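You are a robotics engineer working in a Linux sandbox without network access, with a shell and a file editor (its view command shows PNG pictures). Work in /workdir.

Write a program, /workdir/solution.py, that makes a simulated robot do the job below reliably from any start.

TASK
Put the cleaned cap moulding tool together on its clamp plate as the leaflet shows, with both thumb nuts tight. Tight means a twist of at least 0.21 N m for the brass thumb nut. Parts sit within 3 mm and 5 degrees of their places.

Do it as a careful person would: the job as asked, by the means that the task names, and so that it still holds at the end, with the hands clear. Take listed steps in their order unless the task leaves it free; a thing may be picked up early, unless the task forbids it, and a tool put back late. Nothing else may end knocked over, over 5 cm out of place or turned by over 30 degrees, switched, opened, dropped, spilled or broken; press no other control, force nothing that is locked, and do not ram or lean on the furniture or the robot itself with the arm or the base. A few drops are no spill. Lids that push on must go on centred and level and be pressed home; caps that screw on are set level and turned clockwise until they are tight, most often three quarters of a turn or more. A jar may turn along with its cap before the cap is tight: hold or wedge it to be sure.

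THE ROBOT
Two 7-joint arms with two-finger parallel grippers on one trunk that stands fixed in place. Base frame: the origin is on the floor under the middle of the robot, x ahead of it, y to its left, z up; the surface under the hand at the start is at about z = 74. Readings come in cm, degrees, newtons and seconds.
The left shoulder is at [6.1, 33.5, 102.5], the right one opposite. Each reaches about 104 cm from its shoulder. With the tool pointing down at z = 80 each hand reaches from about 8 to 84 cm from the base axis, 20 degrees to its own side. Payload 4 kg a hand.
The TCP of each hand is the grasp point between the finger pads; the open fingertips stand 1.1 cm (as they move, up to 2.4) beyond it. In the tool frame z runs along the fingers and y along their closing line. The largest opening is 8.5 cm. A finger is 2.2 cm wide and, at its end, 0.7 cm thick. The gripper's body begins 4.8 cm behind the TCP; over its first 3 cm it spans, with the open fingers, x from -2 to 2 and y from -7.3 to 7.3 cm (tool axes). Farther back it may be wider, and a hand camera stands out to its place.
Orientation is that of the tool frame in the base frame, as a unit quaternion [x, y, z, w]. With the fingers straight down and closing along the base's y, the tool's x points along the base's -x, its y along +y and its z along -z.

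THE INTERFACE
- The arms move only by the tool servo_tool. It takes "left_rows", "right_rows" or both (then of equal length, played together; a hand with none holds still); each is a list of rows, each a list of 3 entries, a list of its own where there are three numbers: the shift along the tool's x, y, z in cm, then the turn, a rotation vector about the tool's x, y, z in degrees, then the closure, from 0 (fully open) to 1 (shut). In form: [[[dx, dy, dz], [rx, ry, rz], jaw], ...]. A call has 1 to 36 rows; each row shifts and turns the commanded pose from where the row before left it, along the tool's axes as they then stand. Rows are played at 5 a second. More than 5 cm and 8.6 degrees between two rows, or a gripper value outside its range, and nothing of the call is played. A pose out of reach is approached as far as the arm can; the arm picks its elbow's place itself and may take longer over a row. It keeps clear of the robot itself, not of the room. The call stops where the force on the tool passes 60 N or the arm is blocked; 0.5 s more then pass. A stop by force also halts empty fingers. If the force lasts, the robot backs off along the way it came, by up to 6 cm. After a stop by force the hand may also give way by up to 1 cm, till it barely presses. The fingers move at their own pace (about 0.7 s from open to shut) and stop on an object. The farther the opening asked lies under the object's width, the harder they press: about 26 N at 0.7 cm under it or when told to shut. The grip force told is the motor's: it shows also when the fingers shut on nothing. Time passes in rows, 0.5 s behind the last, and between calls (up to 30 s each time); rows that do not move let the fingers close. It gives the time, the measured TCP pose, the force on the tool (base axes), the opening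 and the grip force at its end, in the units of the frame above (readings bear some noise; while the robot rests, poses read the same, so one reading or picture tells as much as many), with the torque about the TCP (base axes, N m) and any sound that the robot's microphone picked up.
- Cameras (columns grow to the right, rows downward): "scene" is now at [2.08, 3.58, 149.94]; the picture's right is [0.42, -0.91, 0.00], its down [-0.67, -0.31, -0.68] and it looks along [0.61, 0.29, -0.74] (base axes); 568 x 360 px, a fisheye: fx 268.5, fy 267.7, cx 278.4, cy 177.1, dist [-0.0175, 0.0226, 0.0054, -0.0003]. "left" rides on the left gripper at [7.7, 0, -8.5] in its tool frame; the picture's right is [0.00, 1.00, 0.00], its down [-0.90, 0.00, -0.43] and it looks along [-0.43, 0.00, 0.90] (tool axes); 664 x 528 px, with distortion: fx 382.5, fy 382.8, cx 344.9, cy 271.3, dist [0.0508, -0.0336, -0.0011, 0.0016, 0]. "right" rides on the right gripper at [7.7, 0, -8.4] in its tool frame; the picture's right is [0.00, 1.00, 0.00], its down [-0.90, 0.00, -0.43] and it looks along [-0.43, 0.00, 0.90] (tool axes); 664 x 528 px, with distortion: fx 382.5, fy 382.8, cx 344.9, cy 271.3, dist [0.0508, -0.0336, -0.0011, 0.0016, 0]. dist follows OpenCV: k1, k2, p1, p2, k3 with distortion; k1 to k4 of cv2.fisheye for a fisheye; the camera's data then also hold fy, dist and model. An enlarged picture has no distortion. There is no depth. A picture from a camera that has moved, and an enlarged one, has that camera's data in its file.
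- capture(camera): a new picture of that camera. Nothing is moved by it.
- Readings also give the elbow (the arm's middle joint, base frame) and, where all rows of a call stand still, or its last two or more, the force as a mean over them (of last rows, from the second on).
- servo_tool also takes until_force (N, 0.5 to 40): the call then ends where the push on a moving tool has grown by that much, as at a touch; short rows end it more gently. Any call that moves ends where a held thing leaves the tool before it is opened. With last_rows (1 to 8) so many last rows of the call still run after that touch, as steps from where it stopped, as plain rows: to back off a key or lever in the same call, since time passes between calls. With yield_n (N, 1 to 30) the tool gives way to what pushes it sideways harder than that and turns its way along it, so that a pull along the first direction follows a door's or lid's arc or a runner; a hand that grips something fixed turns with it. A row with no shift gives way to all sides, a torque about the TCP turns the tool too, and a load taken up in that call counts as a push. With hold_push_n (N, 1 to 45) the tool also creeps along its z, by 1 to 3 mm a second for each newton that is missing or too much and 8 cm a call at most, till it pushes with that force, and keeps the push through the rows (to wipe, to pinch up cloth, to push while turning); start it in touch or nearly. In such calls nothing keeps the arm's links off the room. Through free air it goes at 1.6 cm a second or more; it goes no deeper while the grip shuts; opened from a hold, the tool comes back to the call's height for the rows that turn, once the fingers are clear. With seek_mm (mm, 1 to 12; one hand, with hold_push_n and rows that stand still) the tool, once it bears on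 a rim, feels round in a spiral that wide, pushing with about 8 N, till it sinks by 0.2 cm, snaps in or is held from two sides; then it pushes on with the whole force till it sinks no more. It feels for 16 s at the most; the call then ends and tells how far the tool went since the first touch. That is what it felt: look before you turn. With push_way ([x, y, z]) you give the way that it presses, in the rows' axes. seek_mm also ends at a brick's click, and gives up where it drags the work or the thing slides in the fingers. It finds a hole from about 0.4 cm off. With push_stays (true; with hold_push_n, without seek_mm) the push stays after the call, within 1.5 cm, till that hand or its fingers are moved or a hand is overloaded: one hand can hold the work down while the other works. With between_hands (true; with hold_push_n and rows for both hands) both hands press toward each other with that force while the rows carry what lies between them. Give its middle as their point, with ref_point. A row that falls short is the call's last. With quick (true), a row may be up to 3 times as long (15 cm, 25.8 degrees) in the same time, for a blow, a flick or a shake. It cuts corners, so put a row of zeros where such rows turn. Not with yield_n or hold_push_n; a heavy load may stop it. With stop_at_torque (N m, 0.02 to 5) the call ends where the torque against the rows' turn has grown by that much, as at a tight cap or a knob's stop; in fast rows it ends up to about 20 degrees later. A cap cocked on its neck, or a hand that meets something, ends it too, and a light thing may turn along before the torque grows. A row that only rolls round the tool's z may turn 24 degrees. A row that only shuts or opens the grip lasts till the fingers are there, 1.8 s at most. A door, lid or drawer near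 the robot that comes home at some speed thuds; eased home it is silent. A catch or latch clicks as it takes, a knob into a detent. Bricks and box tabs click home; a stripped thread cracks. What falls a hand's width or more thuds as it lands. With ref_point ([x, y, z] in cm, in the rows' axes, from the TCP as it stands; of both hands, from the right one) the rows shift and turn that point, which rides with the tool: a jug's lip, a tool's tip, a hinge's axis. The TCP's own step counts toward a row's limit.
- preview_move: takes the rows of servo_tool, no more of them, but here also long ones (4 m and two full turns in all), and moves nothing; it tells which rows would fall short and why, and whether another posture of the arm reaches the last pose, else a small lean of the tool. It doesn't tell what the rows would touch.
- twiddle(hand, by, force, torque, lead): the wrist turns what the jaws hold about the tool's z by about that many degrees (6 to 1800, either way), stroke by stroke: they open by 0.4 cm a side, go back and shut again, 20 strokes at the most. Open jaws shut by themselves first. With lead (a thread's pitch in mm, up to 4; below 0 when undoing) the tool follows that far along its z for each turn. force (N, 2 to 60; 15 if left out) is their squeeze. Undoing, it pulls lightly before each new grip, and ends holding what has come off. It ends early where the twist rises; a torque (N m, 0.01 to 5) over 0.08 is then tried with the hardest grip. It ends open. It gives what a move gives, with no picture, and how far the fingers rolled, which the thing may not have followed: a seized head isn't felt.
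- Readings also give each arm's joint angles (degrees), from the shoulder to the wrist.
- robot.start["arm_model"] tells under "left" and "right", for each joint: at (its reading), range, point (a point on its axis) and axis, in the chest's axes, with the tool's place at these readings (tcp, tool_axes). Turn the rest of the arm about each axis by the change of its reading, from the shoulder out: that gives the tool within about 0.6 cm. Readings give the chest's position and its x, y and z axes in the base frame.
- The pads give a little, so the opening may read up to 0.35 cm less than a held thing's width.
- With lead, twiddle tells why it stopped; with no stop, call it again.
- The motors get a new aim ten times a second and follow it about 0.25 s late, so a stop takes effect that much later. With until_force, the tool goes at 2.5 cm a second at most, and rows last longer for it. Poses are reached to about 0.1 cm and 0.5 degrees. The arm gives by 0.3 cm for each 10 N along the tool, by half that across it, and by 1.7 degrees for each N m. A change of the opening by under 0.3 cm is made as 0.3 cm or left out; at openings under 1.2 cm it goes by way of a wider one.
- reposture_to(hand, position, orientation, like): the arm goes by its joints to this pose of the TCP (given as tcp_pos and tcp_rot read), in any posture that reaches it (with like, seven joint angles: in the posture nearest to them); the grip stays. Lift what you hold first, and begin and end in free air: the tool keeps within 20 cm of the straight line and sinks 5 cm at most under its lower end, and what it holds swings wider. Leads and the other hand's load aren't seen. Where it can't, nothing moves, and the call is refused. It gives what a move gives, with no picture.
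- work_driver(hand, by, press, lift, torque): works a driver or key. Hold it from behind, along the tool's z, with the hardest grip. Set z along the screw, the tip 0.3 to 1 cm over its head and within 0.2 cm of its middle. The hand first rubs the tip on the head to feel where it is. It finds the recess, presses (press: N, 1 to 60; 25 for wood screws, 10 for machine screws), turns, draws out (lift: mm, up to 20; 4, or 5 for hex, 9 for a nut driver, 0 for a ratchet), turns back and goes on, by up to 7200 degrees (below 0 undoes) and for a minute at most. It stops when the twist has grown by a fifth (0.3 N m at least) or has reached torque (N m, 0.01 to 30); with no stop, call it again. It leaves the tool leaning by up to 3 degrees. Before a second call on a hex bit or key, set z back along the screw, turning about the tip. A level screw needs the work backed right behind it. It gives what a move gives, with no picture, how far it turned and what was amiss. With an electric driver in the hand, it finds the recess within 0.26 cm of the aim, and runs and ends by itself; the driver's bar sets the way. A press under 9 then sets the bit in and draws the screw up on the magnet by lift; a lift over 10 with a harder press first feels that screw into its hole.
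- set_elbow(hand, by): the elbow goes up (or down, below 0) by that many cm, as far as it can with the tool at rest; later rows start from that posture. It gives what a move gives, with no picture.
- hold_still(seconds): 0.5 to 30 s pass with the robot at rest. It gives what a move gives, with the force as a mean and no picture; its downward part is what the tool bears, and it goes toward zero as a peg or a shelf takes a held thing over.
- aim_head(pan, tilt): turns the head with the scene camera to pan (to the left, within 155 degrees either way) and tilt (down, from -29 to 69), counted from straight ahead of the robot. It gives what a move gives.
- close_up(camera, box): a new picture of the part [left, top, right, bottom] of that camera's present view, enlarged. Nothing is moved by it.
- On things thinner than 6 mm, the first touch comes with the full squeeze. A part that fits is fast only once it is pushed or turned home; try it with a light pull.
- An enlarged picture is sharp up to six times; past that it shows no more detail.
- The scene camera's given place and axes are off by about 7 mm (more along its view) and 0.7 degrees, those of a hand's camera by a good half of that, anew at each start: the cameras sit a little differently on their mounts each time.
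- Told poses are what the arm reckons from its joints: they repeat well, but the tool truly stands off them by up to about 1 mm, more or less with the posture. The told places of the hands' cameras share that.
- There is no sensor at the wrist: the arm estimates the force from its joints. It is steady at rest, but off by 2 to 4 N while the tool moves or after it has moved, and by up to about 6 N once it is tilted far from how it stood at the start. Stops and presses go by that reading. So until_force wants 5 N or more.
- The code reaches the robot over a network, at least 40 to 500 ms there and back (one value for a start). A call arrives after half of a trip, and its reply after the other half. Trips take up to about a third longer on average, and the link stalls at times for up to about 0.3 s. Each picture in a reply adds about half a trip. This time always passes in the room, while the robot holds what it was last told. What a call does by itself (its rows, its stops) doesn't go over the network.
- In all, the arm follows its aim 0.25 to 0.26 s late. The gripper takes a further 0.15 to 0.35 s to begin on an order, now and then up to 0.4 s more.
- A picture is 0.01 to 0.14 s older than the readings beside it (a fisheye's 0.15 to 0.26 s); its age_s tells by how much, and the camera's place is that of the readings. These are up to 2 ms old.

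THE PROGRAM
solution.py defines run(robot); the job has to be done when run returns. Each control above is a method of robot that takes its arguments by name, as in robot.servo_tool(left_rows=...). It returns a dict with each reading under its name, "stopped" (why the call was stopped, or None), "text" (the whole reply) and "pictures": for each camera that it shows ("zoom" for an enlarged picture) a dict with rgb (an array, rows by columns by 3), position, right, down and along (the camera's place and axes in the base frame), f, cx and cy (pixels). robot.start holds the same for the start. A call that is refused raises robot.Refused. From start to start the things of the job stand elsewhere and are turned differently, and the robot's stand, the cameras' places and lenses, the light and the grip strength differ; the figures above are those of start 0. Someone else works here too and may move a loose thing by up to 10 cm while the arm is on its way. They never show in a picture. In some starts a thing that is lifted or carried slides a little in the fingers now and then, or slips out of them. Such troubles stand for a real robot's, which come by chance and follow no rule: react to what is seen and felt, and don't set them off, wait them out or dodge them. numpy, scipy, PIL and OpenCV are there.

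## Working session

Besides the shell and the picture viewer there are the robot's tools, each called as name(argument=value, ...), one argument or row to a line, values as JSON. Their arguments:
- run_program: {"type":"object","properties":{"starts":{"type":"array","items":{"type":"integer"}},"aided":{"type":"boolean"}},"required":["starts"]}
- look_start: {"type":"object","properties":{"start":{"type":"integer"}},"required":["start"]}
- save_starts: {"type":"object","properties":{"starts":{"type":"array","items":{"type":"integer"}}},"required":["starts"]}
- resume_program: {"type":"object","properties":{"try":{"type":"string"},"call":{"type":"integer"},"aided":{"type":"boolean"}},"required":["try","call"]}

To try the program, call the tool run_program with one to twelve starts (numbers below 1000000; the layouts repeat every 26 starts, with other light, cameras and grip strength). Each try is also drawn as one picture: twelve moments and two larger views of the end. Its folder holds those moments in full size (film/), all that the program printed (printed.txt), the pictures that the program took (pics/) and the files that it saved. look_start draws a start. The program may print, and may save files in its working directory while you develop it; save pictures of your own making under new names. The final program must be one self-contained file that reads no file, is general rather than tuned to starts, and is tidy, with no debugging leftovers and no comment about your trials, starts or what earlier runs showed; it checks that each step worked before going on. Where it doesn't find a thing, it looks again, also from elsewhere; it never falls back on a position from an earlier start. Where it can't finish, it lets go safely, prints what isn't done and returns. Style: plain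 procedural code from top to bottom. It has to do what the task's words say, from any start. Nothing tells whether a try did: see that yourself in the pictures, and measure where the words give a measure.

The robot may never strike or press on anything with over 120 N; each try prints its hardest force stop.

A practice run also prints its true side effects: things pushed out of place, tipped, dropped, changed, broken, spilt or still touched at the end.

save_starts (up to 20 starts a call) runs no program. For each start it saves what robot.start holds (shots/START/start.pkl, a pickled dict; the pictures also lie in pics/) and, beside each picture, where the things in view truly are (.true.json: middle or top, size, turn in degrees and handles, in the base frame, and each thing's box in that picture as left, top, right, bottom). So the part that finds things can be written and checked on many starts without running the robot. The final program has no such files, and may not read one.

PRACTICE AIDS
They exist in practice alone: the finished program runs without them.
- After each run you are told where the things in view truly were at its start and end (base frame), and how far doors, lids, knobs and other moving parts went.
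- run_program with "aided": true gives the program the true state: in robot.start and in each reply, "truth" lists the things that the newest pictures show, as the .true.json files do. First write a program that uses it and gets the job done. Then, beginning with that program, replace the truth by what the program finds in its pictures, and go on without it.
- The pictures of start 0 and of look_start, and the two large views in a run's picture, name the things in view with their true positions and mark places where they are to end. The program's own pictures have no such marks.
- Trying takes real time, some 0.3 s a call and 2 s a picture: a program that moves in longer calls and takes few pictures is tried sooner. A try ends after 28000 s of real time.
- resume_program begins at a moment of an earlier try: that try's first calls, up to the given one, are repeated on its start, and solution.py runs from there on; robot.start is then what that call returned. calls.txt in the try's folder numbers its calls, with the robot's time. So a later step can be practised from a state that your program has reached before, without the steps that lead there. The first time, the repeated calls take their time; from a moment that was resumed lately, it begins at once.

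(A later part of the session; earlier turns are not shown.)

View /tmp/ends.png

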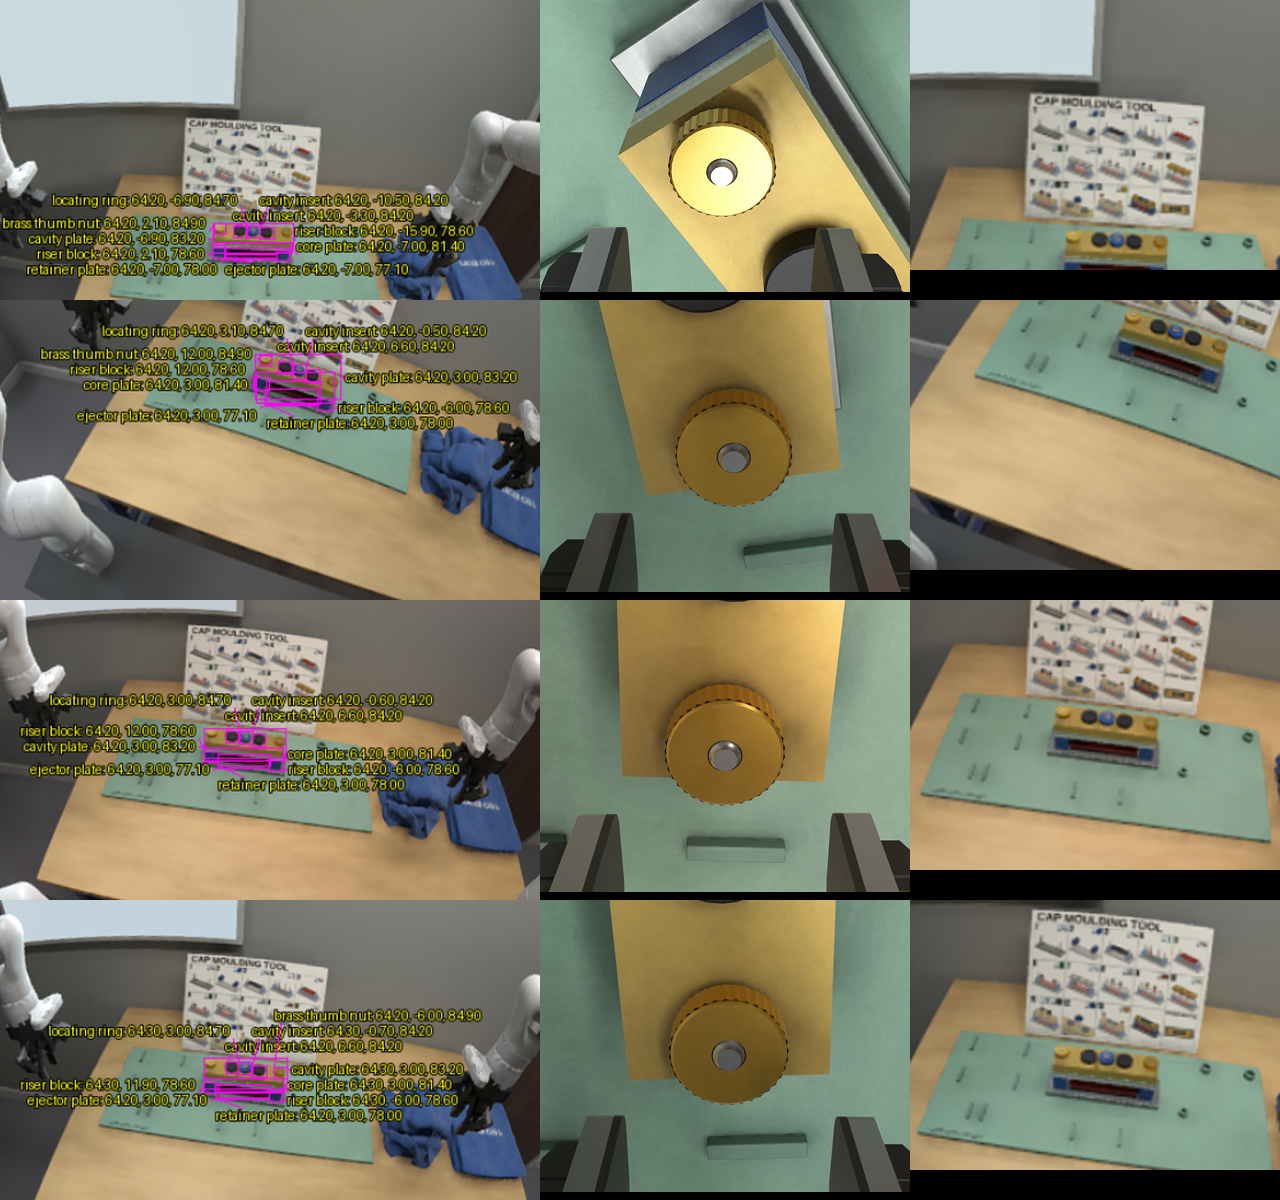

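run_program(
  starts=[24,25,107,220],
)

```text
start 24: the program ran to its end; ended at 1063 s after 352 calls; force stops 0; side effects: none; picture: runs/030_start24/film.png
truly, at the start (base frame, cm): ejector plate middle [53.7, 28.5, 76.5], turned -90.0 degrees; retainer plate middle [52.2, 3.0, 76.4], turned -90.0 degrees; core plate middle [63.2, 28.5, 76.8], turned -90.0 degrees; cavity plate middle [73.0, 28.5, 77.0], turned -90.0 degrees; riser block middle [55.8, 16.7, 77.2], turned 64.0 degrees; ejector pin middle [74.0, -19.9, 78.4], turned -90.0 degrees; return spring middle [76.7, 5.1, 76.3], turned 39.0 degrees; core insert middle [63.8, -13.4, 76.2], turned -120.0 degrees; stripper ring middle [64.5, -24.7, 75.6], turned -159.0 degrees; cavity insert middle [60.4, -19.9, 76.2], turned -90.0 degrees; riser block middle [56.1, -9.1, 77.2], turned 158.0 degrees; ejector pin middle [74.0, -30.7, 78.4], turned -90.0 degrees; return spring middle [74.0, -25.3, 76.3], turned -90.0 degrees; core insert middle [59.4, -26.3, 76.2], turned 7.0 degrees; stripper ring middle [83.3, -25.2, 74.4], turned -142.0 degrees; cavity insert middle [67.1, -33.6, 76.2], turned 44.0 degrees
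truly, at the end (base frame, cm): ejector plate middle [64.3, 3.0, 77.1], turned -90.0 degrees; retainer plate middle [64.3, 3.0, 78.0], turned -90.0 degrees; core plate middle [64.2, 3.0, 81.4], turned -90.0 degrees; cavity plate middle [64.3, 3.0, 83.2], turned -90.0 degrees; riser block middle [64.3, 12.0, 78.6], turned 90.0 degrees; ejector pin middle [64.3, 6.6, 80.3], turned -90.0 degrees; core insert middle [64.3, 6.6, 82.5], turned -135.0 degrees; stripper ring middle [64.3, 6.7, 82.6], turned 171.0 degrees; cavity insert middle [64.2, 6.6, 84.2], turned -135.0 degrees; riser block middle [64.3, -6.0, 78.6], turned -90.0 degrees; ejector pin middle [64.3, -0.6, 80.3], turned -60.0 degrees; core insert middle [64.3, -0.5, 82.5], turned 8.0 degrees; stripper ring middle [64.3, -0.5, 82.6], turned -67.0 degrees; cavity insert middle [64.3, -0.6, 84.2], turned 44.0 degrees; sprue bush middle [64.3, 3.1, 84.0], turned -30.0 degrees; locating ring middle [64.2, 3.1, 84.7], turned -115.0 degrees
A thumb nut is down and resists a twist of 0.63 N m.
A thumb nut is down and resists a twist of 0.45 N m.
The tool is assembled and both thumb nuts are tight.

start 25: the program ran to its end; ended at 1330 s after 684 calls; force stops 0; side effects: none; picture: runs/030_start25/film.png
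truly, at the start (base frame, cm): ejector plate middle [53.7, 28.5, 76.5], turned -90.0 degrees; retainer plate middle [52.2, 3.0, 76.4], turned -90.0 degrees; core plate middle [63.2, 28.5, 76.8], turned -90.0 degrees; cavity plate middle [73.0, 28.5, 77.0], turned -90.0 degrees; riser block middle [52.2, 15.8, 77.2], turned -90.0 degrees; ejector pin middle [74.0, -19.9, 78.4], turned -90.0 degrees; return spring middle [73.6, -3.7, 76.3], turned -113.0 degrees; core insert middle [75.4, 3.0, 76.2], turned -160.0 degrees; stripper ring middle [66.3, -26.2, 75.6], turned -40.0 degrees; cavity insert middle [59.0, -23.6, 76.2], turned -111.0 degrees; riser block middle [52.2, -9.8, 77.2], turned -90.0 degrees; ejector pin middle [74.0, -30.7, 78.4], turned -90.0 degrees; return spring middle [65.4, -21.5, 76.3], turned 135.0 degrees; core insert middle [59.1, -18.3, 76.2], turned 36.0 degrees; stripper ring middle [60.9, -32.9, 75.6], turned 175.0 degrees; cavity insert middle [44.6, -31.0, 75.6], turned 86.0 degrees
truly, at the end (base frame, cm): ejector plate middle [64.2, 3.1, 77.1], turned -90.0 degrees; retainer plate middle [64.2, 3.1, 78.0], turned -90.0 degrees; core plate middle [64.3, 3.1, 81.4], turned -90.0 degrees; cavity plate middle [64.2, 3.1, 83.2], turned -90.0 degrees; riser block middle [64.2, 12.0, 78.6], turned -90.0 degrees; ejector pin middle [64.2, -0.5, 80.3], turned -60.0 degrees; core insert middle [64.3, 6.7, 82.5], turned -100.0 degrees; stripper ring middle [64.3, 6.7, 82.6], turned -73.0 degrees; cavity insert middle [64.2, 6.6, 84.2], turned -158.0 degrees; riser block middle [64.3, -5.9, 78.6], turned -90.0 degrees; ejector pin middle [64.3, 6.7, 80.3], turned -102.0 degrees; core insert middle [64.3, -0.5, 82.5], turned 36.0 degrees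; stripper ring middle [64.3, -0.5, 82.6], turned 175.0 degrees; cavity insert middle [64.2, -0.6, 84.2], turned 161.0 degrees; locating ring middle [54.2, -14.5, 75.7], turned 97.0 degrees; brass thumb nut middle [50.6, -24.3, 75.9], turned -21.0 degrees
Trying again: the ejector pin slipped out of the fingers.
Trying again: the cavity insert is no longer where it was.
Trying again: the cavity insert is no longer where it was.
Trying again: the cavity insert is no longer where it was.
Trying again: the locating ring is no longer where it was.
Trying again: the locating ring is no longer where it was.
Trying again: the locating ring is no longer where it was.
Trying again: the locating ring is no longer where it was.
Trying again: the locating ring is no longer where it was.
Trying again: the locating ring is no longer where it was.
Trying again: the locating ring is no longer where it was.
Trying again: the locating ring is no longer where it was.
Trying again: the locating ring is no longer where it was.
Trying again: the locating ring is no longer where it was.
Trying again: the locating ring is no longer where it was.
Trying again: the locating ring is no longer where it was.
Trying again: the locating ring is no longer where it was.
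Trying again: the locating ring is no longer where it was.
Stopped: the locating ring could not be fitted. Not fitted: locating ring, thumb nut, thumb nut.

start 107: the program ran to its end; ended at 1103 s after 394 calls; force stops 0; side effects: none; picture: runs/030_start107/film.png
truly, at the start (base frame, cm): ejector plate middle [53.7, 28.5, 76.5], turned -90.0 degrees; retainer plate middle [52.2, 3.0, 76.4], turned -90.0 degrees; core plate middle [63.2, 28.5, 76.8], turned -90.0 degrees; cavity plate middle [73.0, 28.5, 77.0], turned -90.0 degrees; riser block middle [56.1, 14.6, 77.2], turned 178.0 degrees; ejector pin middle [74.0, -19.9, 78.4], turned -90.0 degrees; return spring middle [66.4, -15.6, 76.3], turned 149.0 degrees; core insert middle [75.3, 8.2, 76.2], turned -14.0 degrees; stripper ring middle [67.2, -25.3, 75.6], turned -90.0 degrees; cavity insert middle [60.4, -19.9, 76.2], turned -90.0 degrees; riser block middle [53.4, -8.7, 77.2], turned 8.0 degrees; ejector pin middle [74.0, -30.7, 78.4], turned -90.0 degrees; return spring middle [72.0, -25.1, 76.3], turned -14.0 degrees; core insert middle [68.9, -20.5, 76.2], turned -106.0 degrees; stripper ring middle [78.3, -24.6, 75.2], turned 24.0 degrees; cavity insert middle [69.2, -30.3, 76.2], turned -96.0 degrees
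truly, at the end (base frame, cm): ejector plate middle [64.2, 3.1, 77.1], turned -90.0 degrees; retainer plate middle [64.2, 3.1, 78.0], turned -90.0 degrees; core plate middle [64.2, 3.0, 81.4], turned -90.0 degrees; cavity plate middle [64.2, 3.0, 83.2], turned -90.0 degrees; riser block middle [64.2, 12.0, 78.6], turned 90.0 degrees; ejector pin middle [64.2, 6.6, 80.3], turned -87.0 degrees; core insert middle [64.3, 6.6, 82.5], turned -75.0 degrees; stripper ring middle [64.2, -0.5, 82.6], turned -90.0 degrees; cavity insert middle [64.3, 6.6, 84.2], turned -135.0 degrees; riser block middle [64.2, -5.9, 78.6], turned 90.0 degrees; ejector pin middle [64.3, -0.6, 80.3], turned -60.0 degrees; core insert middle [64.3, -0.6, 82.5], turned -106.0 degrees; stripper ring middle [64.3, 6.6, 82.6], turned 107.0 degrees; cavity insert middle [64.3, -0.6, 84.2], turned -98.0 degrees; locating ring middle [64.3, 3.1, 84.7], turned -90.0 degrees; brass thumb nut middle [64.2, -6.0, 84.9], turned -157.0 degrees
Trying again: the thumb nut is no longer where it was.
A thumb nut is down and resists a twist of 0.46 N m.
A thumb nut is down and resists a twist of 0.45 N m.
The tool is assembled and both thumb nuts are tight.

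start 220: the program ran to its end; ended at 1130 s after 365 calls; force stops 0; side effects: none; picture: runs/030_start220/film.png
truly, at the start (base frame, cm): ejector plate middle [53.7, 33.5, 76.5], turned -90.0 degrees; retainer plate middle [52.2, 8.0, 76.4], turned -90.0 degrees; core plate middle [63.2, 33.5, 76.8], turned -90.0 degrees; cavity plate middle [73.0, 33.5, 77.0], turned -90.0 degrees; riser block middle [50.5, 19.7, 77.2], turned -164.0 degrees; ejector pin middle [74.0, -14.9, 78.4], turned -90.0 degrees; return spring middle [73.9, 11.0, 76.3], turned 121.0 degrees; core insert middle [74.4, -4.4, 76.2], turned -15.0 degrees; stripper ring middle [67.9, -14.9, 75.6], turned -60.0 degrees; cavity insert middle [72.8, -21.1, 76.2], turned -30.0 degrees; riser block middle [52.2, -4.8, 77.2], turned -90.0 degrees; ejector pin middle [74.0, -25.7, 78.4], turned -90.0 degrees; return spring middle [66.0, -20.5, 76.3], turned -133.0 degrees; core insert middle [55.0, -10.2, 76.2], turned -158.0 degrees; stripper ring middle [78.3, -26.0, 75.2], turned -158.0 degrees; cavity insert middle [43.6, -24.7, 75.0], turned 94.0 degrees
truly, at the end (base frame, cm): ejector plate middle [64.2, 8.0, 77.1], turned -90.0 degrees; retainer plate middle [64.2, 8.0, 78.0], turned -90.0 degrees; core plate middle [64.3, 8.0, 81.4], turned -90.0 degrees; cavity plate middle [64.3, 8.0, 83.2], turned -90.0 degrees; riser block middle [64.2, 17.0, 78.6], turned 90.0 degrees; ejector pin middle [64.2, 11.6, 80.3], turned -87.0 degrees; core insert middle [64.3, 11.6, 82.5], turned -75.0 degrees; stripper ring middle [64.3, 4.4, 82.6], turned -75.0 degrees; cavity insert middle [64.3, 11.6, 84.2], turned -27.0 degrees; riser block middle [64.2, -1.0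, 78.6], turned -90.0 degrees; ejector pin middle [64.2, 4.4, 80.3], turned -76.0 degrees; core insert middle [64.3, 4.4, 82.5], turned -159.0 degrees; stripper ring middle [64.3, 11.6, 82.6], turned -24.0 degrees; cavity insert middle [64.3, 4.4, 84.2], turned 168.0 degrees; locating ring middle [64.3, 8.0, 84.7], turned -144.0 degrees; brass thumb nut middle [64.2, 17.0, 84.9], turned -14.0 degrees
A thumb nut is down and resists a twist of 0.52 N m.
A thumb nut is down and resists a twist of 0.55 N m.
The tool is assembled and both thumb nuts are tight.
```

```bash
cd /workdir; cat dev/pics.py; wc -l runs/030_start25/calls.txt; ls runs/030_start25/pics | wc -l; sed -n 270,420p runs/030_start25/calls.txt | cut -c1-150
```

```text
"""pics.py RUN firstcall lastcall [cols] [width] -> /tmp/a.png : the pictures taken in those calls"""
import sys,glob,cv2,numpy as np
d=glob.glob('/workdir/runs/%s*'%sys.argv[1])[0];a,b=int(sys.argv[2]),int(sys.argv[3])
cols=int(sys.argv[4]) if len(sys.argv)>4 else 4;w=int(sys.argv[5]) if len(sys.argv)>5 else 400
calls=[l.split() for l in open(d+'/calls.txt')]
shots=[int(c[0]) for c in calls if c[3] in('capture','close_up')]
files=sorted((f for f in glob.glob(d+'/pics/*.png') if not f.split('/')[-1].startswith('000')),key=lambda f:int(f.split('/')[-1].split('_')[0]))
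assert len(files)==len(shots),(len(files),len(shots))
T=[]
for c,f in zip(shots,files):
    if a<=c<=b:
        im=cv2.resize(cv2.imread(f),(w,int(w*.795)),interpolation=cv2.INTER_AREA);cv2.putText(im,'%d %s'%(c,f.split('/')[-1][:-4]),(4,16),0,.55,(0,0,255),2);T.append(im)
while len(T)%cols:T.append(T[0]*0)
cv2.imwrite('/tmp/a.png',np.vstack([np.hstack(T[i:i+cols]) for i in range(0,len(T),cols)]))
684 runs/030_start25/calls.txt
448
270 566.9 s servo_tool
271 567.0 s close_up
272 568.7 s servo_tool
273 570.6 s servo_tool
274 571.8 s servo_tool
275 574.8 s servo_tool
276 575.0 s close_up
277 577.0 s servo_tool
278 578.0 s servo_tool
279 580.4 s servo_tool
280 584.0 s servo_tool
281 585.3 s servo_tool
282 587.2 s servo_tool
283 587.4 s close_up
284 591.8 s servo_tool
285 595.5 s servo_tool
286 595.7 s close_up
287 597.4 s servo_tool
288 601.5 s servo_tool
289 601.6 s capture
290 603.5 s servo_tool
291 603.6 s capture
292 605.6 s servo_tool
293 605.8 s capture
294 607.6 s servo_tool
295 607.8 s capture
296 619.4 s servo_tool
297 621.3 s servo_tool
298 621.5 s close_up
299 623.5 s servo_tool
300 623.6 s close_up
301 625.4 s servo_tool
302 625.6 s close_up
303 627.4 s servo_tool
304 627.6 s close_up
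305 640.4 s servo_tool
306 641.7 s servo_tool
307 647.0 s servo_tool
308 647.2 s close_up
309 652.8 s servo_tool
310 653.7 s servo_tool
311 655.8 s servo_tool
312 655.9 s capture
313 657.7 s servo_tool
314 657.9 s capture
315 659.7 s servo_tool
316 659.9 s capture
317 661.7 s servo_tool
318 661.9 s capture
319 673.6 s servo_tool
320 675.5 s servo_tool
321 675.6 s close_up
322 677.6 s servo_tool
323 677.8 s close_up
324 679.9 s servo_tool
325 680.1 s close_up
326 681.9 s servo_tool
327 682.1 s close_up
328 700.4 s servo_tool
329 701.2 s servo_tool
330 706.5 s servo_tool
331 706.7 s close_up
332 712.3 s servo_tool
333 713.2 s servo_tool
334 715.3 s servo_tool
335 715.5 s capture
336 717.3 s servo_tool
337 717.4 s capture
338 719.4 s servo_tool
339 719.6 s capture
340 721.4 s servo_tool
341 721.6 s capture
342 732.3 s servo_tool
343 734.1 s servo_tool
344 734.3 s close_up
345 736.2 s servo_tool
346 736.4 s close_up
347 738.2 s servo_tool
348 738.4 s close_up
349 740.2 s servo_tool
350 740.4 s close_up
351 760.1 s servo_tool
352 761.2 s servo_tool
353 766.5 s servo_tool
354 766.7 s close_up
355 768.5 s servo_tool
356 771.2 s servo_tool
357 772.5 s servo_tool
358 778.1 s servo_tool
359 778.3 s close_up
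360 780.3 s servo_tool
361 781.4 s servo_tool
362 783.5 s servo_tool
363 785.8 s servo_tool
364 787.7 s servo_tool
365 787.9 s close_up
366 795.2 s servo_tool
367 796.6 s servo_tool
368 799.7 s servo_tool
369 799.9 s close_up
370 801.5 s servo_tool
371 803.4 s servo_tool
372 804.9 s servo_tool
373 809.0 s servo_tool
374 809.2 s close_up
375 811.4 s servo_tool
376 812.6 s servo_tool
377 814.9 s servo_tool
378 816.2 s servo_tool
379 818.1 s servo_tool
380 818.2 s close_up
381 826.9 s servo_tool
382 827.8 s servo_tool
383 830.7 s servo_tool
384 830.8 s close_up
385 832.3 s servo_tool
386 834.2 s servo_tool
387 836.5 s servo_tool
388 836.7 s capture
389 838.5 s servo_tool
390 838.7 s capture
391 841.2 s servo_tool
392 841.4 s capture
393 844.0 s servo_tool
394 844.1 s capture
395 850.5 s servo_tool
396 852.2 s servo_tool
397 852.4 s close_up
398 854.2 s servo_tool
399 854.4 s close_up
400 856.1 s servo_tool
401 856.3 s close_up
402 858.1 s servo_tool
403 858.3 s close_up
404 868.0 s servo_tool
405 868.9 s servo_tool
406 870.2 s servo_tool
407 870.3 s close_up
408 871.8 s servo_tool
409 872.6 s servo_tool
410 874.9 s servo_tool
411 875.1 s capture
412 877.1 s servo_tool
413 877.3 s capture
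414 879.3 s servo_tool
415 879.5 s capture
416 881.3 s servo_tool
417 881.5 s capture
418 887.6 s servo_tool
419 889.3 s servo_tool
420 889.4 s close_up
```

View /workdir/runs/030_start25/film.png

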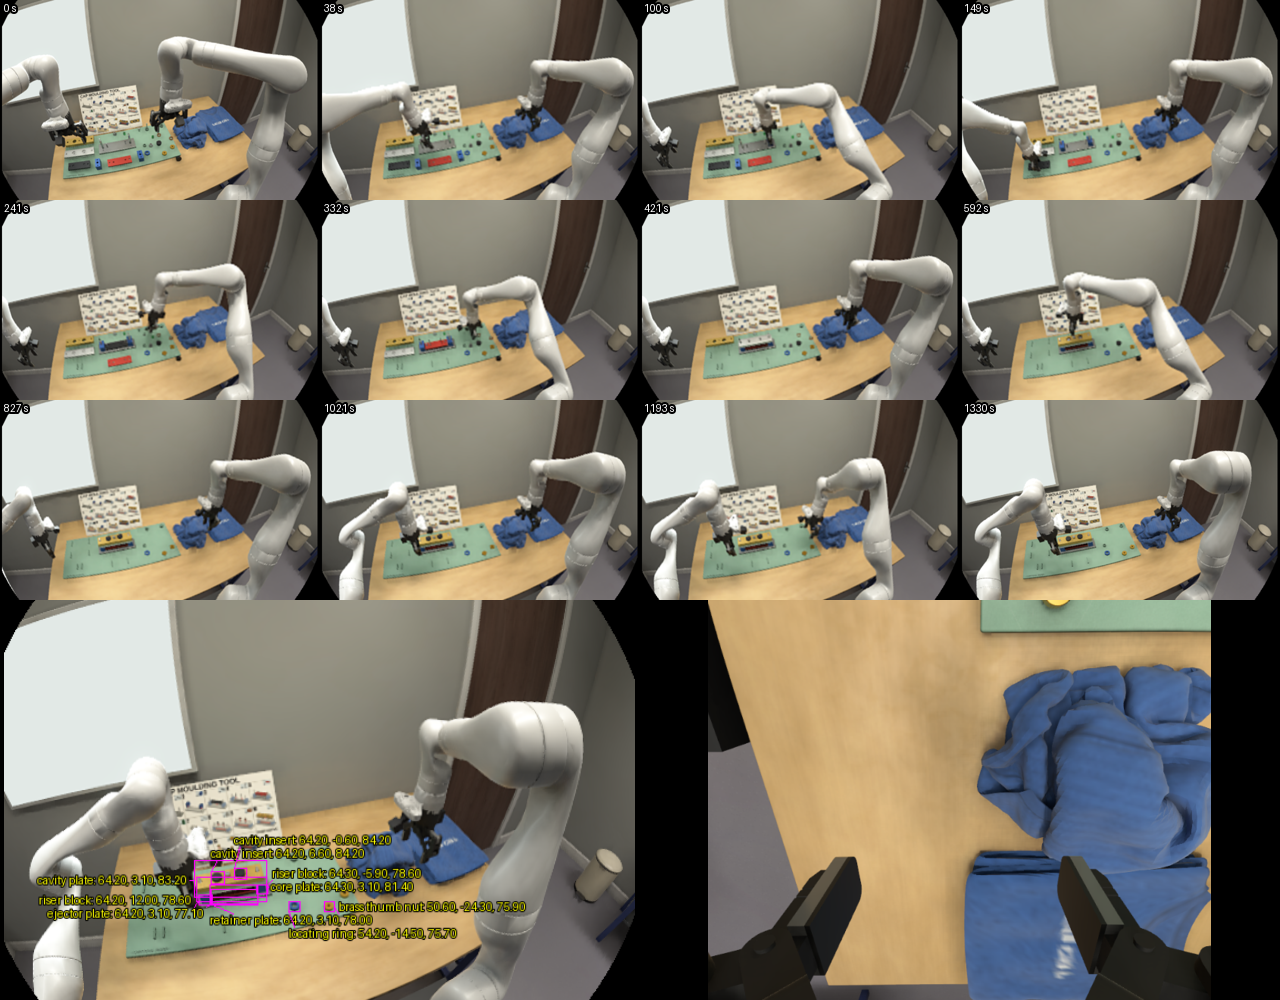

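```bash
cd /workdir; python dev/pics.py 030_start25 380 460 6 210; cat src/f_*.py
```

```text
# --------------------------------------------------------- looking for parts

PLATES = ("retainer plate", "cavity plate", "ejector plate", "core plate", "clamp plate")
SMALL = ("riser block", "locating ring", "cavity insert", "thumb nut", "stripper ring",
         "return spring", "core insert", "sprue bush", "pin holder", "bush holder", "ejector pin")
COUNTS = {name: len(seats) for name, seats, _, _ in STEPS} | {"pin holder": 2, "bush holder": 1}


def sweep(job, hand, places, height, points=None):
    """Views almost straight down from above these places, enlarged around the points if given."""
    take_turn(job, hand)
    set_gap(job, hand, FULL_GAP)
    views = []
    for x, y in places:
        camera = hand_pose((x, y, job.table + height), (90 * hand.side, 15, 0))
        hover(job, hand, camera @ pose(-CAMERA))
        views.append(look(job, hand, points))
    return views


def sweep_bench(job, near=54, far=70, offset=0):
    """Views of the whole bench, each hand taking its own half."""
    views = []
    for hand in job.hands:
        across = [hand.side * (y + offset) for y in (44, 29, 14, -1)]
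        places = [(near, y) for y in across] + [(far, y) for y in across[::-1]]
        views += sweep(job, hand, places, 31)
    return views


def survey(job):
    """Calibrate the hand cameras and find the clamp plate, the parts and what stands around."""
    views = sweep_bench(job)
    for hand in job.hands:
        own = [view for view in views if view.hand is hand]
        hand.white = mat_tint(own)
        align_on_fingers(hand, own)
    job.mat, job.bench = find_mat(views, job.table), find_bench(views, job.table)
    plates = []
    for name in PLATES:
        plates += find(job, views, name, 1, plates)
    if not plates or plates[-1].name != "clamp plate":
        views += sweep_bench(job, 47, 63, 7)
        plates += find(job, views, "clamp plate", 1, plates)
    if not plates or plates[-1].name != "clamp plate":
        raise Trouble("the clamp plate was not found")
    calibrate(job.hands, views, plates)
    clamp = plates.pop()
    job.table = job.mat.at[2, 3] = clamp.at[2, 3] - job.mat.shape.height
    job.assembly = [clamp] + [thing(name, clamp.at @ pose(place)) for name, place in POSTS]
    job.loose, job.around = plates, find_leaflet(job, views) + find_cloth(job, views)
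    job.around += [rib for plate in plates for rib in ribs_under(job, plate)]
    for name in SMALL:
        found = find(job, views, name, COUNTS[name], known(job))
        (job.around if is_holder(SHAPES[name]) else job.loose).extend(found)


def places_around(job, point):
    """The hand on that point's side, and places from which its camera sees all round the point."""
    x, y = np.clip(point[0], 40, 68), np.clip(point[1], -52, 52)
    hand = max(job.hands, key=lambda hand: hand.side * y - 4 * hand.parked)
    return hand, [(x + dx, y + dy * hand.side) for dx, dy in ((-7, 9), (3, 9), (3, -3), (-7, -3))]


def off_seat(job, seat, point):
    """How far that point is from the seat's axis."""
    return np.linalg.norm((carry(job.assembly[0].at, seat[:3, 3]) - point)[:2])


def left_at_seat(job, name, seat):
    return name in job.last_seen and off_seat(job, seat, job.last_seen[name]) < 4


def known(job):
    return job.assembly + job.loose + job.around


def patch_of(item):
    return pose(middle(item)) @ heading_of(item.at)


def inspect(job, name, patch, levels=()):
    """Look closely at a patch from four places; gives the part of that name there, or None."""
    corners = patch[:3, 3] + grid((1, 1, 0), 1) * (SHAPES[name].radius + 1.5)
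    views = sweep(job, *places_around(job, patch[:3, 3]), patch[2, 3] - job.table + 22, corners)
    fits = [match(job, views, name, patch, upright, levels) for upright in (True, False)]
    if fits[1]:
        fits.append(match(job, views, name, patch_of(fits[1]), True, levels))
    fits = [item for item in fits if item and item.score > SEEN and stands_free(item, known(job))]
    return max(fits, key=lambda item: item.merit, default=None)


def guesses(job, views, name):
    """Patches where a missing part may lie: where it matches, else where its colour shows."""
    found = find(job, views, name, 2, known(job))
    return [patch_of(item) for item in found] + candidates(job, views, name, 2, known(job))


def guesses_on_top(job, views, name):
    """Patches and levels where a missing part matches on the top plate, if that is its colour."""
    shape, plate = SHAPES[name], [item for item in job.assembly if is_plate(item.shape)][-1]
    if plate.shape.tint != shape.tint or name not in job.last_seen:
        return []
    levels = [plate.at[2, 3] + plate.shape.height]
    spots = carry(plate.at, grid((*plate.shape.half, 0), 2) + UP * plate.shape.height)
    fits = [match(job, views, name, pose(spot + UP * shape.height / 2), upright, levels)
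            for spot, upright in product(spots, (True, False))
            if np.linalg.norm((spot - job.last_seen[name])[:2]) < 7]
    fits = [item for item in fits if item and item.merit > LIKELY and stands_free(item, known(job))]
    return [(patch_of(item), levels) for item in sorted(fits, key=lambda item: -item.merit)[:2]]


def search(job, name, seat, entry):
    """Look for a missing part: around where it was last seen, then over the whole bench.

    Gives the part or None. One that was let go near its seat may also be stuck in it askew.
    """
    sweeps = [lambda: sweep_bench(job, 50, 66, 7), lambda: sweep_bench(job, 36, 58, 14)]
    if name in job.last_seen:
        sweeps.insert(0, lambda: sweep(job, *places_around(job, job.last_seen[name]), 27))
    views, tried = [], []
    for number, more in enumerate(sweeps):
        views += more()
        places = [(patch, ()) for patch in guesses(job, views, name)]
        if number == 1:
            places = guesses_on_top(job, views, name) + places
        if number == 1 and left_at_seat(job, name, seat):
            home = job.assembly[0].at @ seat
            levels = home[2, 3] + np.arange(0, min(entry - seat[2, 3], 2) + 0.3, 0.4)
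            places.insert(0, (shifted(home, UP * (SHAPES[name].height + 0.5)), levels.tolist()))
        for patch, levels in places:
            if levels or all(np.linalg.norm(patch[:2, 3] - other[:2, 3]) > 1 for other in tried):
                tried.append(patch)
                item = inspect(job, name, patch, levels)
                if item:
                    return item
    return None


# ---------------------------------------------------- measuring from close by


def lacks_pockets(view, plate):
    """Whether the plate's upper face is seen to be plain where its pockets should be."""
    points, tangents = joined([ring(x, y, top, r, 0.1)
                               for x, y, r, _, top in pockets_of(plate.shape)])
    points, tangents = carry(plate.at, points), tangents @ plate.at[:3, :3].T
    seen = in_frame(view, project(view, points)) & ~hidden(view, points, blockers_in(view, []))
    return seen.sum() > 30 and quality([view], [(points[seen], tangents[seen])], np.eye(4)) < 0.2


def locate(job, hand, item):
    """Measure where a loose part lies and which way up; tells whether it is still there."""
    holders, others = holders_of(job, item), without(job.assembly + job.loose, item)
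    view = look(job, hand, np.vstack([hull(item) + (0.7, 0.7, 0), hull(item) - (0.7, 0.7, 0)]))
    rough, shape, fits = shrunk(view, middle(item)), item.shape, []
    level = abs(item.at[2, 2]) > 0.998
    lean = 0.1 if level else 3
    slack = (0.2, 0.2, 0.02 + lean / 50, lean, lean, 2 if shape.size or not level else 0.01)
    ways = [item.at]
    if level and shape.tiers and not shape.two_way and not holders:
        ways.append(item.at @ flip(shape))
    for at in ways:
        group = [thing(item.name, at)] + holders
        shift, _ = best_shift([rough], group, grid((0.7, 0.7, 0), 0.06), blockers_in(view, others))
        change, score = refine([view], moved(group, pose(shift)), slack, others)
        fits.append((score, change @ shifted(at, shift)))
    score, item.at = max(fits, key=lambda fit: fit[0])
    if pockets_of(shape):
        face_up = item.at @ flip(shape) if is_face_down(item) else item.at
        plain = lacks_pockets(view, thing(item.name, face_up))
        item.at = face_up @ flip(shape) if plain else face_up
    return score > SEEN


def measure_held(job, hand, view):
    """Measure how the part sits in the fingers, which leave it free only in their own plane.

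    A spring has no level rim to measure by, so it is taken to sit as it was gripped.
    """
    item, tried = hand.held, []
    if item.name == "return spring":
        return
    rough, pads = shrunk(view, middle(item)), hand.tool @ pose(UP * (tip_depth(hand.gap) - 0.5))
    shifts = grid((0.8, 0, 1.1), 0.06) @ hand.tool[:3, :3].T
    for angle in np.arange(-7, 8) * min(4, 12 / item.shape.radius):
        turned = moved([item], pads @ pose(turn=(0, angle, 0)) @ inverse(pads))
        shift, score = best_shift([rough], turned, shifts, blockers_in(view, []))
        tried.append((score, thing(item.name, shifted(turned[0].at, shift))))
    slid = max(tried, key=lambda both: both[0])[1]
    fits = []
    for guess, loose, handicap in ((item, 1, 0), (slid, 4, 0.1)):
        slack = (0.06 * loose, 0.04, 0.03 * loose, 0.15, 0.5 * loose, 0.2)
        change, score = refine([view], [guess], slack, job.assembly, reach=0.15, frame=hand.tool)
        fits.append((score - handicap, change @ guess.at))
    score, item.at = max(fits, key=lambda fit: fit[0])
    hand.hold = inverse(hand.tool) @ item.at
    if score < 0.2:
        raise Trouble(f"the {item.name} is not seen where it should sit in the fingers")


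def measure_assembly(job, view, others, turn):
    """Measure where the assembly stands, as this hand sees it; tells whether it was seen there."""
    rough, fits = shrunk(view, middle(job.assembly[-1])), []
    shifts = grid((0.5, 0.5, 0), 0.04)
    shift, _ = best_shift([rough], job.assembly, shifts, blockers_in(view, others))
    for start in (np.eye(4), pose(shift)):
        change, score = refine([view], moved(job.assembly, start),
                               (0.15, 0.15, 0.03, 0.005, 0.005, turn), others, reach=0.15)
        fits.append((score, change @ start))
    score, change = max(fits, key=lambda fit: fit[0])
    if score > LIKELY:
        job.assembly = moved(job.assembly, change)
    return score > LIKELY


def refind_assembly(job, hand):
    """Look from higher up for the assembly, which has been moved."""
    hover(job, hand, shifted(hand.aim, UP * 8))
    view, clamp, tried = look(job, hand), job.assembly[0].at, []
    blockers = blockers_in(view, [hand.held] if hand.held else [])
    for angle in np.arange(-30, 31, 1.5):
        turned = moved(job.assembly, clamp @ spin(angle) @ inverse(clamp))
        shift, score = best_shift([view], turned, grid((11, 11, 0), 0.15), blockers)
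        tried.append((score, moved(turned, pose(shift))))
    score, assembly = max(tried, key=lambda both: both[0])
    change, score = refine([view], assembly, (0.3, 0.3, 0.03, 0.005, 0.005, 1), blockers, 0.3)
    if score < LIKELY:
        raise Trouble("the assembly is not seen where it stood")
    job.assembly = moved(assembly, change)


def view_of_seat(job, hand, item, seat, highest=0.0):
    """A view of a part, also if it stands so much higher, together with what is around its seat."""
    around = carry(job.assembly[0].at @ seat, grid((2.6, 2.6, 0), 2.5))
    part = [hull(item) + UP * height for height in (-0.5, highest + 0.5)]
    return look(job, hand, np.vstack(part + [around]))


def height_over_seat(job, hand, name, seat, highest=0.0):
    """How high such a part is seen over that seat, up to the highest, or None if none is seen.

    Edges of the assembly that show where the part would hide them count against it.
    """
    item = thing(name, job.assembly[0].at @ seat)
    view = view_of_seat(job, hand, item, seat, highest)
    measure_assembly(job, view, [item], 0.1)
    home, slack, fits = job.assembly[0].at @ seat, (0.02, 0.02, 0.04, 0.2, 0.2, 0.2), []
    for height in np.arange(0, highest + 0.01, 0.15):
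        item.at = shifted(home, UP * height)
        change, score = refine([view], [item], slack, job.assembly, 0.12)
        fits.append((score, change @ item.at))
    score, item.at = max(fits, key=lambda fit: fit[0])
    points, tangents = seen_edges(view, job.assembly, blockers_in(view, []))
    behind = hidden(view, points, [item])
    score -= quality([view], [(points[behind], tangents[behind])], np.eye(4)) / 2
    return item.at[2, 3] - home[2, 3] if score > SEEN else None


def check_seat(job, name, seat, highest):
    """Look at a seat from above, if need be from two sides; gives height_over_seat."""
    point = middle(thing(name, job.assembly[0].at @ seat)) + UP * highest
    hand = places_around(job, point)[0]
    take_turn(job, hand)
    set_gap(job, hand, FULL_GAP)
    for yaw in (90, 135):
        hover(job, hand, hand_pose(point, (yaw * hand.side, 0, 0)) @ pose(-8 * UP))
        height = height_over_seat(job, hand, name, seat, highest)
        if height is not None:
            return height
    return None


# ------------------------------------------------------------ moving the parts


def is_home(name, height):
    """Whether a part so high over its seat counts as in it. A spring falls home along its pin."""
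    return height < (0.9 if name == "return spring" else 0.3)


def give_up_place(job, item, reason):
    """Forget where a part lies, so that it is looked for again."""
    job.loose, job.last_seen[item.name] = without(job.loose, item), middle(item)
    raise Trouble(reason)


def descend(job, hand, goal):
    """Bring open fingers down to the goal; tells whether they got there, or all but."""
    for step in (0.4, 0.2):
        glide(job, hand, goal, step, until_force=8)
        if np.linalg.norm(hand.tool[:3, 3] - goal[:3, 3]) < 0.3:
            return True
    return False


def has_in_grip(hand, grip):
    return -0.38 < hand.gap - grip.width < 0.15


def take_hold(hand, item, hold, grip):
    """Note that the part now rides with the hand, at that pose in the tool frame."""
    hand.held, hand.hold, hand.width, item.at = item, hold, grip.width, hand.tool @ hold


def pick(job, item, move):
    """Take a part up. Its place is measured again from just above it."""
    hand, grip, planned = move.hand, move.grip, item.at
    take_turn(job, hand)
    set_gap(job, hand, grip.width + SPARE)
    hover(job, hand, item.at @ move.source @ grip.at @ pose(-5 * UP))
    if not locate(job, hand, item):
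        give_up_place(job, item, f"the {item.name} is no longer where it was")
    if lean_of(inverse(planned) @ item.at) > 12:
        raise Trouble(f"the {item.name} lies otherwise than it seemed from afar")
    goal = item.at @ move.source @ grip.at
    hover(job, hand, goal)
    if not descend(job, hand, goal):
        hand.failed.append(goal)
        give_up_place(job, item, f"the fingers met something beside the {item.name}")
    set_gap(job, hand, 0)
    if not has_in_grip(hand, grip):
        set_gap(job, hand, grip.width + SPARE)
        give_up_place(job, item, f"the fingers missed the {item.name}")
    job.loose = without(job.loose, item)
    hold = inverse(hand.tool) @ item.at @ move.source
    # The pads have turned the part square to themselves and drawn it to the middle.
    hold[:3, :3], hold[1, 3] = grip.at[:3, :3].T, inverse(grip.at)[1, 3]
    take_hold(hand, item, hold, grip)


def release(job, hand):
    """Open the fingers a little, and rise to where the camera sees the part."""
    job.last_seen[hand.held.name], hand.held = middle(hand.held), None
    set_gap(job, hand, hand.width + SPARE)
    hover(job, hand, hand.aim @ pose(-5 * UP))


def set_down(job, hand, goal):
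    """Put the held part on the bench. One that does not stand on its foot may roll away."""
    item, tool = hand.held, goal @ inverse(hand.hold)
    hover(job, hand, tool)
    if np.linalg.norm((hand.tool - tool)[:2, 3]) > 1 or lean_of(inverse(tool) @ hand.tool) > 6:
        hand.failed.append(tool)
        raise Trouble(f"the arm does not reach the spot for the {item.name}")
    glide(job, hand, shifted(tool, -0.1 * UP), 0.15, until_force=5)
    release(job, hand)
    if lean_of(goal) < 25:
        item.at = pose(middle(item)) @ heading_of(goal)
        on_mat = hull(thing(item.name, goal))[:, 2].min() > job.table + 1
        item.at = resting(item, job.table + on_mat * job.mat.shape.height)
        job.loose.append(item)


def pass_over(job, giver):
    """Turn the held plate over: the other hand takes it by its far face and sets it down."""
    item, taker = giver.held, without(job.hands, giver)[0]
    hover(job, giver, hand_pose((48, 0, job.table + 24), (180, 0, 90 * giver.side)))
    measure_held(job, giver, look(job, giver))
    grip = Record(at=shifted(DOWN, UP * (tip_depth(giver.width) + 0.05)), width=giver.width)
    taken = inverse(giver.hold)[0, 3]
    beside = item.at @ pose((np.sign(taken) * min(abs(taken) - HANDS_APART, 0), 0, 0))
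    goal = min((beside @ turn @ grip.at for turn in spins(item.shape)),
               key=lambda tool: strain(taker, tool)[0])
    taker.parked = False
    set_gap(job, taker, grip.width + 2 * SPARE)
    hover(job, taker, goal @ pose(-5 * UP))
    if descend(job, taker, goal):
        set_gap(job, taker, 0)
    if not has_in_grip(taker, grip):
        set_gap(job, taker, FULL_GAP)
        glide(job, taker, goal @ pose(-8 * UP), 1)
        park(job, taker)
        raise Trouble(f"the {taker.name} hand did not get hold of the {item.name}")
    giver.held = None
    take_hold(taker, item, inverse(taker.tool) @ item.at, grip)
    set_gap(job, giver, FULL_GAP)
    glide(job, giver, giver.aim @ pose(-8 * UP), 1)
    park(job, giver)
    let_go(job)


def push_aside(job, item, push):
    """Push a part that has no room for the fingers into the open."""
    hand, way = push.hand, push.shift / np.linalg.norm(push.shift)
    take_turn(job, hand)
    set_gap(job, hand, 0)
    hover(job, hand, push.start)
    if descend(job, hand, push.start):
        glide(job, hand, shifted(push.start, push.shift + way), 0.4, until_force=25)
        item.at = shifted(item.at, (hand.tool - push.start)[:3, 3] - way)
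        glide(job, hand, shifted(hand.aim, -0.5 * way), 0.5)
    else:
        hand.failed.append(push.start)


def let_go(job):
    """Set down what a hand still holds: on a free spot, or else on what is below it."""
    for hand in job.hands:
        if hand.held:
            goal = plan_rest(job, hand)
            if goal is None:
                glide(job, hand, shifted(hand.aim, -20 * UP), 0.3, until_force=6)
                release(job, hand)
            else:
                set_down(job, hand, goal)


def over_seat(job, hand, seat, height):
    """The tool's pose that has the held part so high over its seat."""
    return shifted(job.assembly[0].at @ seat @ inverse(hand.hold), UP * height)


def line_up(job, hand, seat, clear):
    """Measure the held part and its seat in one picture, and bring the part over the seat.

    A plate waits beside the assembly for the picture, so as not to hide it.
    """
    item = hand.held
    for _ in range(3):
        aside = job.assembly[0].at[:3, 1] * 9 * is_plate(item.shape)
        above = over_seat(job, hand, seat, clear + 1.5)
        hover(job, hand, shifted(above, -aside * np.sign(aside[0])))
        view, hold = view_of_seat(job, hand, item, seat), hand.hold
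        measure_held(job, hand, view)
        if not measure_assembly(job, view, [item], 0.4 if item.shape.size else 0.1):
            refind_assembly(job, hand)
        elif lean_of(inverse(hold) @ hand.hold) < 3:
            break
    hover(job, hand, over_seat(job, hand, seat, clear + 1.5))


def lowest_hold(job, hand, seat, clear):
    """The part's pose at which the hand comes down on the assembly; from there it slides home."""
    below = [item for item in job.assembly if item.shape.size or item.name == "pillar"]
    for height in np.arange(0, min(0.85, clear - 0.3), 0.1):
        tool = over_seat(job, hand, seat, height + 0.1)
        if distances(below, carry(tool, hand_points(hand.width)), 1).min() > 0.02:
            room = distances(job.assembly, carry(tool, hand_points(hand.width + SPARE)), 1).min()
            if room > -0.15 and strain(hand, tool).max() < 1.05:
                return shifted(seat, UP * height)
    raise Trouble(f"the {hand.held.name} has slid too far in the fingers")


def height_left(job, hand, seat):
    return hand.tool[2, 3] - over_seat(job, hand, seat, 0)[2, 3]


def press_down(job, hand, seat, step, force):
    """Go straight down until the held part bears."""
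    way = over_seat(job, hand, seat, -0.25)[2, 3] - hand.aim[2, 3]
    glide(job, hand, shifted(hand.aim, UP * way), step, until_force=force)


def lower(job, hand, seat, clear):
    """Lower the held part till it bears, feeling for its guides; tells whether it is home."""
    item = hand.held
    glide(job, hand, over_seat(job, hand, seat, clear + 0.5), 0.5)
    press_down(job, hand, seat, 0.2, 8)
    for seeks_left in (2, 1, 0):
        if not is_home(item.name, height_left(job, hand, seat)):
            press_down(job, hand, seat, 0.12, 10)
        if not is_home(item.name, height_left(job, hand, seat)):
            measure_held(job, hand, view_of_seat(job, hand, item, seat))
        height = height_left(job, hand, seat)
        if is_home(item.name, height):
            return True
        if seeks_left:
            play(job, hand, [hand.aim] * 3, hold_push_n=10, seek_mm=3,
                 push_way=(-hand.tool[2, :3]).tolist())
            hand.aim = hand.tool
        if height_left(job, hand, seat) > height - 0.15:
            break
    return False


def insert(job, hand, seat, entry):
    """Bring the held part into its seat, which is a pose on the clamp plate."""
    for _ in range(2):
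        line_up(job, hand, seat, entry - seat[2, 3])
        lowest = lowest_hold(job, hand, seat, entry - seat[2, 3])
        if lower(job, hand, lowest, entry - lowest[2, 3]):
            return
    hand.failed.append(over_seat(job, hand, seat, 0))
    raise Trouble(f"the {hand.held.name} did not go home")


def twiddle(job, hand, roll):
    """Turn the nut on for a while, then the wrist back to that roll; tells if the nut resisted."""
    stopped = read(job, job.robot.twiddle(hand=hand.name, by=1800, force=20, lead=NUT_PITCH,
                                          torque=NUT_TORQUE))
    hand.aim, hand.jaw = hand.tool, 1 - hand.gap / FULL_GAP
    back = hand.side * (roll - hand.roll)
    angles = np.linspace(0, back, int(abs(back) / 8) + 2)[1:]
    play(job, hand, [hand.aim @ spin(angle) for angle in angles])
    return bool(stopped)


def reach_round_nut(job, hand, seat, height):
    """Bring the open fingers round the nut, with their tips so high over its seat."""
    place = carry(job.assembly[0].at @ seat, UP * (height + tip_depth(hand.width)))
    descend(job, hand, shifted(hand.aim, place - hand.aim[:3, 3]))


def twist_taken(job, hand):
    """Grip the nut hard and ease it on clockwise till it resists; gives the most twist felt."""
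    at_rest, most = hand.twist, 0.0
    set_gap(job, hand, 0)
    for _ in range(14):
        play(job, hand, [hand.aim @ spin(angle) for angle in (2.5, 5)])
        most = max(most, hand.twist - at_rest)
        if most > NUT_PROOF:
            break
    set_gap(job, hand, hand.width + SPARE)
    return most


def screw_down(job, hand, seat):
    """Turn the nut on its thread till it takes the twist and is seen down on the plate."""
    job.last_seen["thumb nut"], hand.held = middle(hand.held), None
    roll = hand.roll
    for number in range(7):
        if twiddle(job, hand, roll) or number > 2:
            reach_round_nut(job, hand, seat, 0.4)
            taken = twist_taken(job, hand)
            hover(job, hand, hand.aim @ pose(-5 * UP))
            height = height_over_seat(job, hand, "thumb nut", seat, 1.8)
            if height is None:
                raise Trouble("the thumb nut is not seen on its stud")
            if is_home("thumb nut", height) and taken > NUT_PROOF:
                print(f"A thumb nut is down and resists a twist of {taken:.2f} N m.")
                return
        reach_round_nut(job, hand, seat, NUT_TRAVEL)
    raise Trouble("the thumb nut did not come tight")


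def choose(job, name, seat):
    """The loose parts of that name: first one on the assembly, then the one on the seat's side."""
    frame = inverse(job.assembly[0].at)
    return sorted((item for item in job.loose if item.name == name),
                  key=lambda item: (distances(job.assembly, hull(item), 1).min() > 0.3,
                                    -seat[0, 3] * carry(frame, middle(item))[0]))


def recover(job, name, seat, entry):
    """Look for a missing part, over its seat if it was last seen there; tells if it is home."""
    highest = entry - seat[2, 3]
    height = check_seat(job, name, seat, highest) if left_at_seat(job, name, seat) else None
    if height is None:
        item = search(job, name, seat, entry)
    elif is_home(name, height) and name != "thumb nut":
        return True
    else:
        item = thing(name, shifted(job.assembly[0].at @ seat, UP * height))
    job.loose += [item] if item else []
    return False


def deliver(job, item, move, seat, entry):
    """Pick a part up and fit it; tells whether it is then seen in its seat."""
    hand, turned = move.hand, seat @ heading_of(inverse(job.assembly[0].at) @ move.goal)
    pick(job, item, move)
    if item.name != "thumb nut":
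        insert(job, hand, turned, entry)
        release(job, hand)
        return height_over_seat(job, hand, item.name, seat) is not None
    if off_seat(job, seat, middle(item)) > 0.5 or lean_of(item.at) > 4:
        insert(job, hand, shifted(turned, UP * NUT_TRAVEL), entry)
    screw_down(job, hand, seat)
    return True


def advance(job, parts, seat, entry):
    """Take one of these parts to its seat, or else to a handier place; tells if it is home."""
    for item in parts:
        move = plan_move(job, item, seat, entry)
        if move and move.seats:
            return deliver(job, item, move, seat, entry)
        if move:
            pick(job, item, move)
            if move.goal is None:
                pass_over(job, move.hand)
            else:
                set_down(job, move.hand, move.goal)
            return False
    job.tight_spots.append(middle(parts[0]))
    push = plan_push(job, parts[0], seat, entry)
    if push:
        push_aside(job, parts[0], push)
    give_up_place(job, parts[0], f"the {parts[0].name} could not be gripped where it lay")


def fit_part(job, name, seat, entry):
    """Bring one part of that name into its seat, trying again after mishaps."""
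    vain_searches = 0
    for _ in range(14):
        try:
            let_go(job)
            missing = sum(item.name == name for item in job.loose + job.assembly) < COUNTS[name]
            home = missing and recover(job, name, seat, entry)
            parts = choose(job, name, seat)
            if home or (parts and advance(job, parts, seat, entry)):
                job.assembly.append(thing(name, job.assembly[0].at @ seat))
                return
            vain_searches += not parts
        except (Trouble, job.robot.Refused) as trouble:
            print(f"Trying again: {trouble}.")
        if vain_searches == 2:
            raise Trouble(f"the {name} was not found")
    raise Trouble(f"the {name} could not be fitted")


# ------------------------------------------------------------------- the job


def begin(robot):
    """The record of the job: the two hands and what is known of the bench."""
    job = Record(robot=robot, hands=[], table=74.0, mat=None, bench=None, assembly=[], loose=[],
                 around=[], last_seen={}, tight_spots=[])
    for name, side in (("right", -1), ("left", 1)):
        job.hands.append(Record(
            name=name, side=side, shoulder=robot.start["chest position"] + SHOULDER * (1, side, 1),
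            lens=robot.start["pictures"][name], mount=np.eye(4), white=None, jaw=0.0, held=None,
            parked=False, failed=[]))
    read(job, robot.start)
    for hand in job.hands:
        hand.aim, hand.eye = hand.tool, inverse(hand.tool) @ told_pose(hand.lens)
    return job


def stand_clear(job):
    """Let go of everything and take both hands away from the work."""
    for _ in range(3):
        try:
            let_go(job)
            for hand in job.hands:
                if not hand.parked:
                    park(job, hand)
            return
        except (Trouble, job.robot.Refused) as trouble:
            print(f"While standing clear: {trouble}.")


def run(robot):
    job = begin(robot)
    to_do = [(name, pose((x, 0, level)), entry)
             for name, seats, level, entry in STEPS for x in seats]
    try:
        survey(job)
        while to_do:
            fit_part(job, *to_do[0])
            to_do.pop(0)
        print("The tool is assembled and both thumb nuts are tight.")
    except (Trouble, robot.Refused) as trouble:
        print(f"Stopped: {trouble}. Not fitted: {', '.join(name for name, _, _ in to_do)}.")
    stand_clear(job)
```

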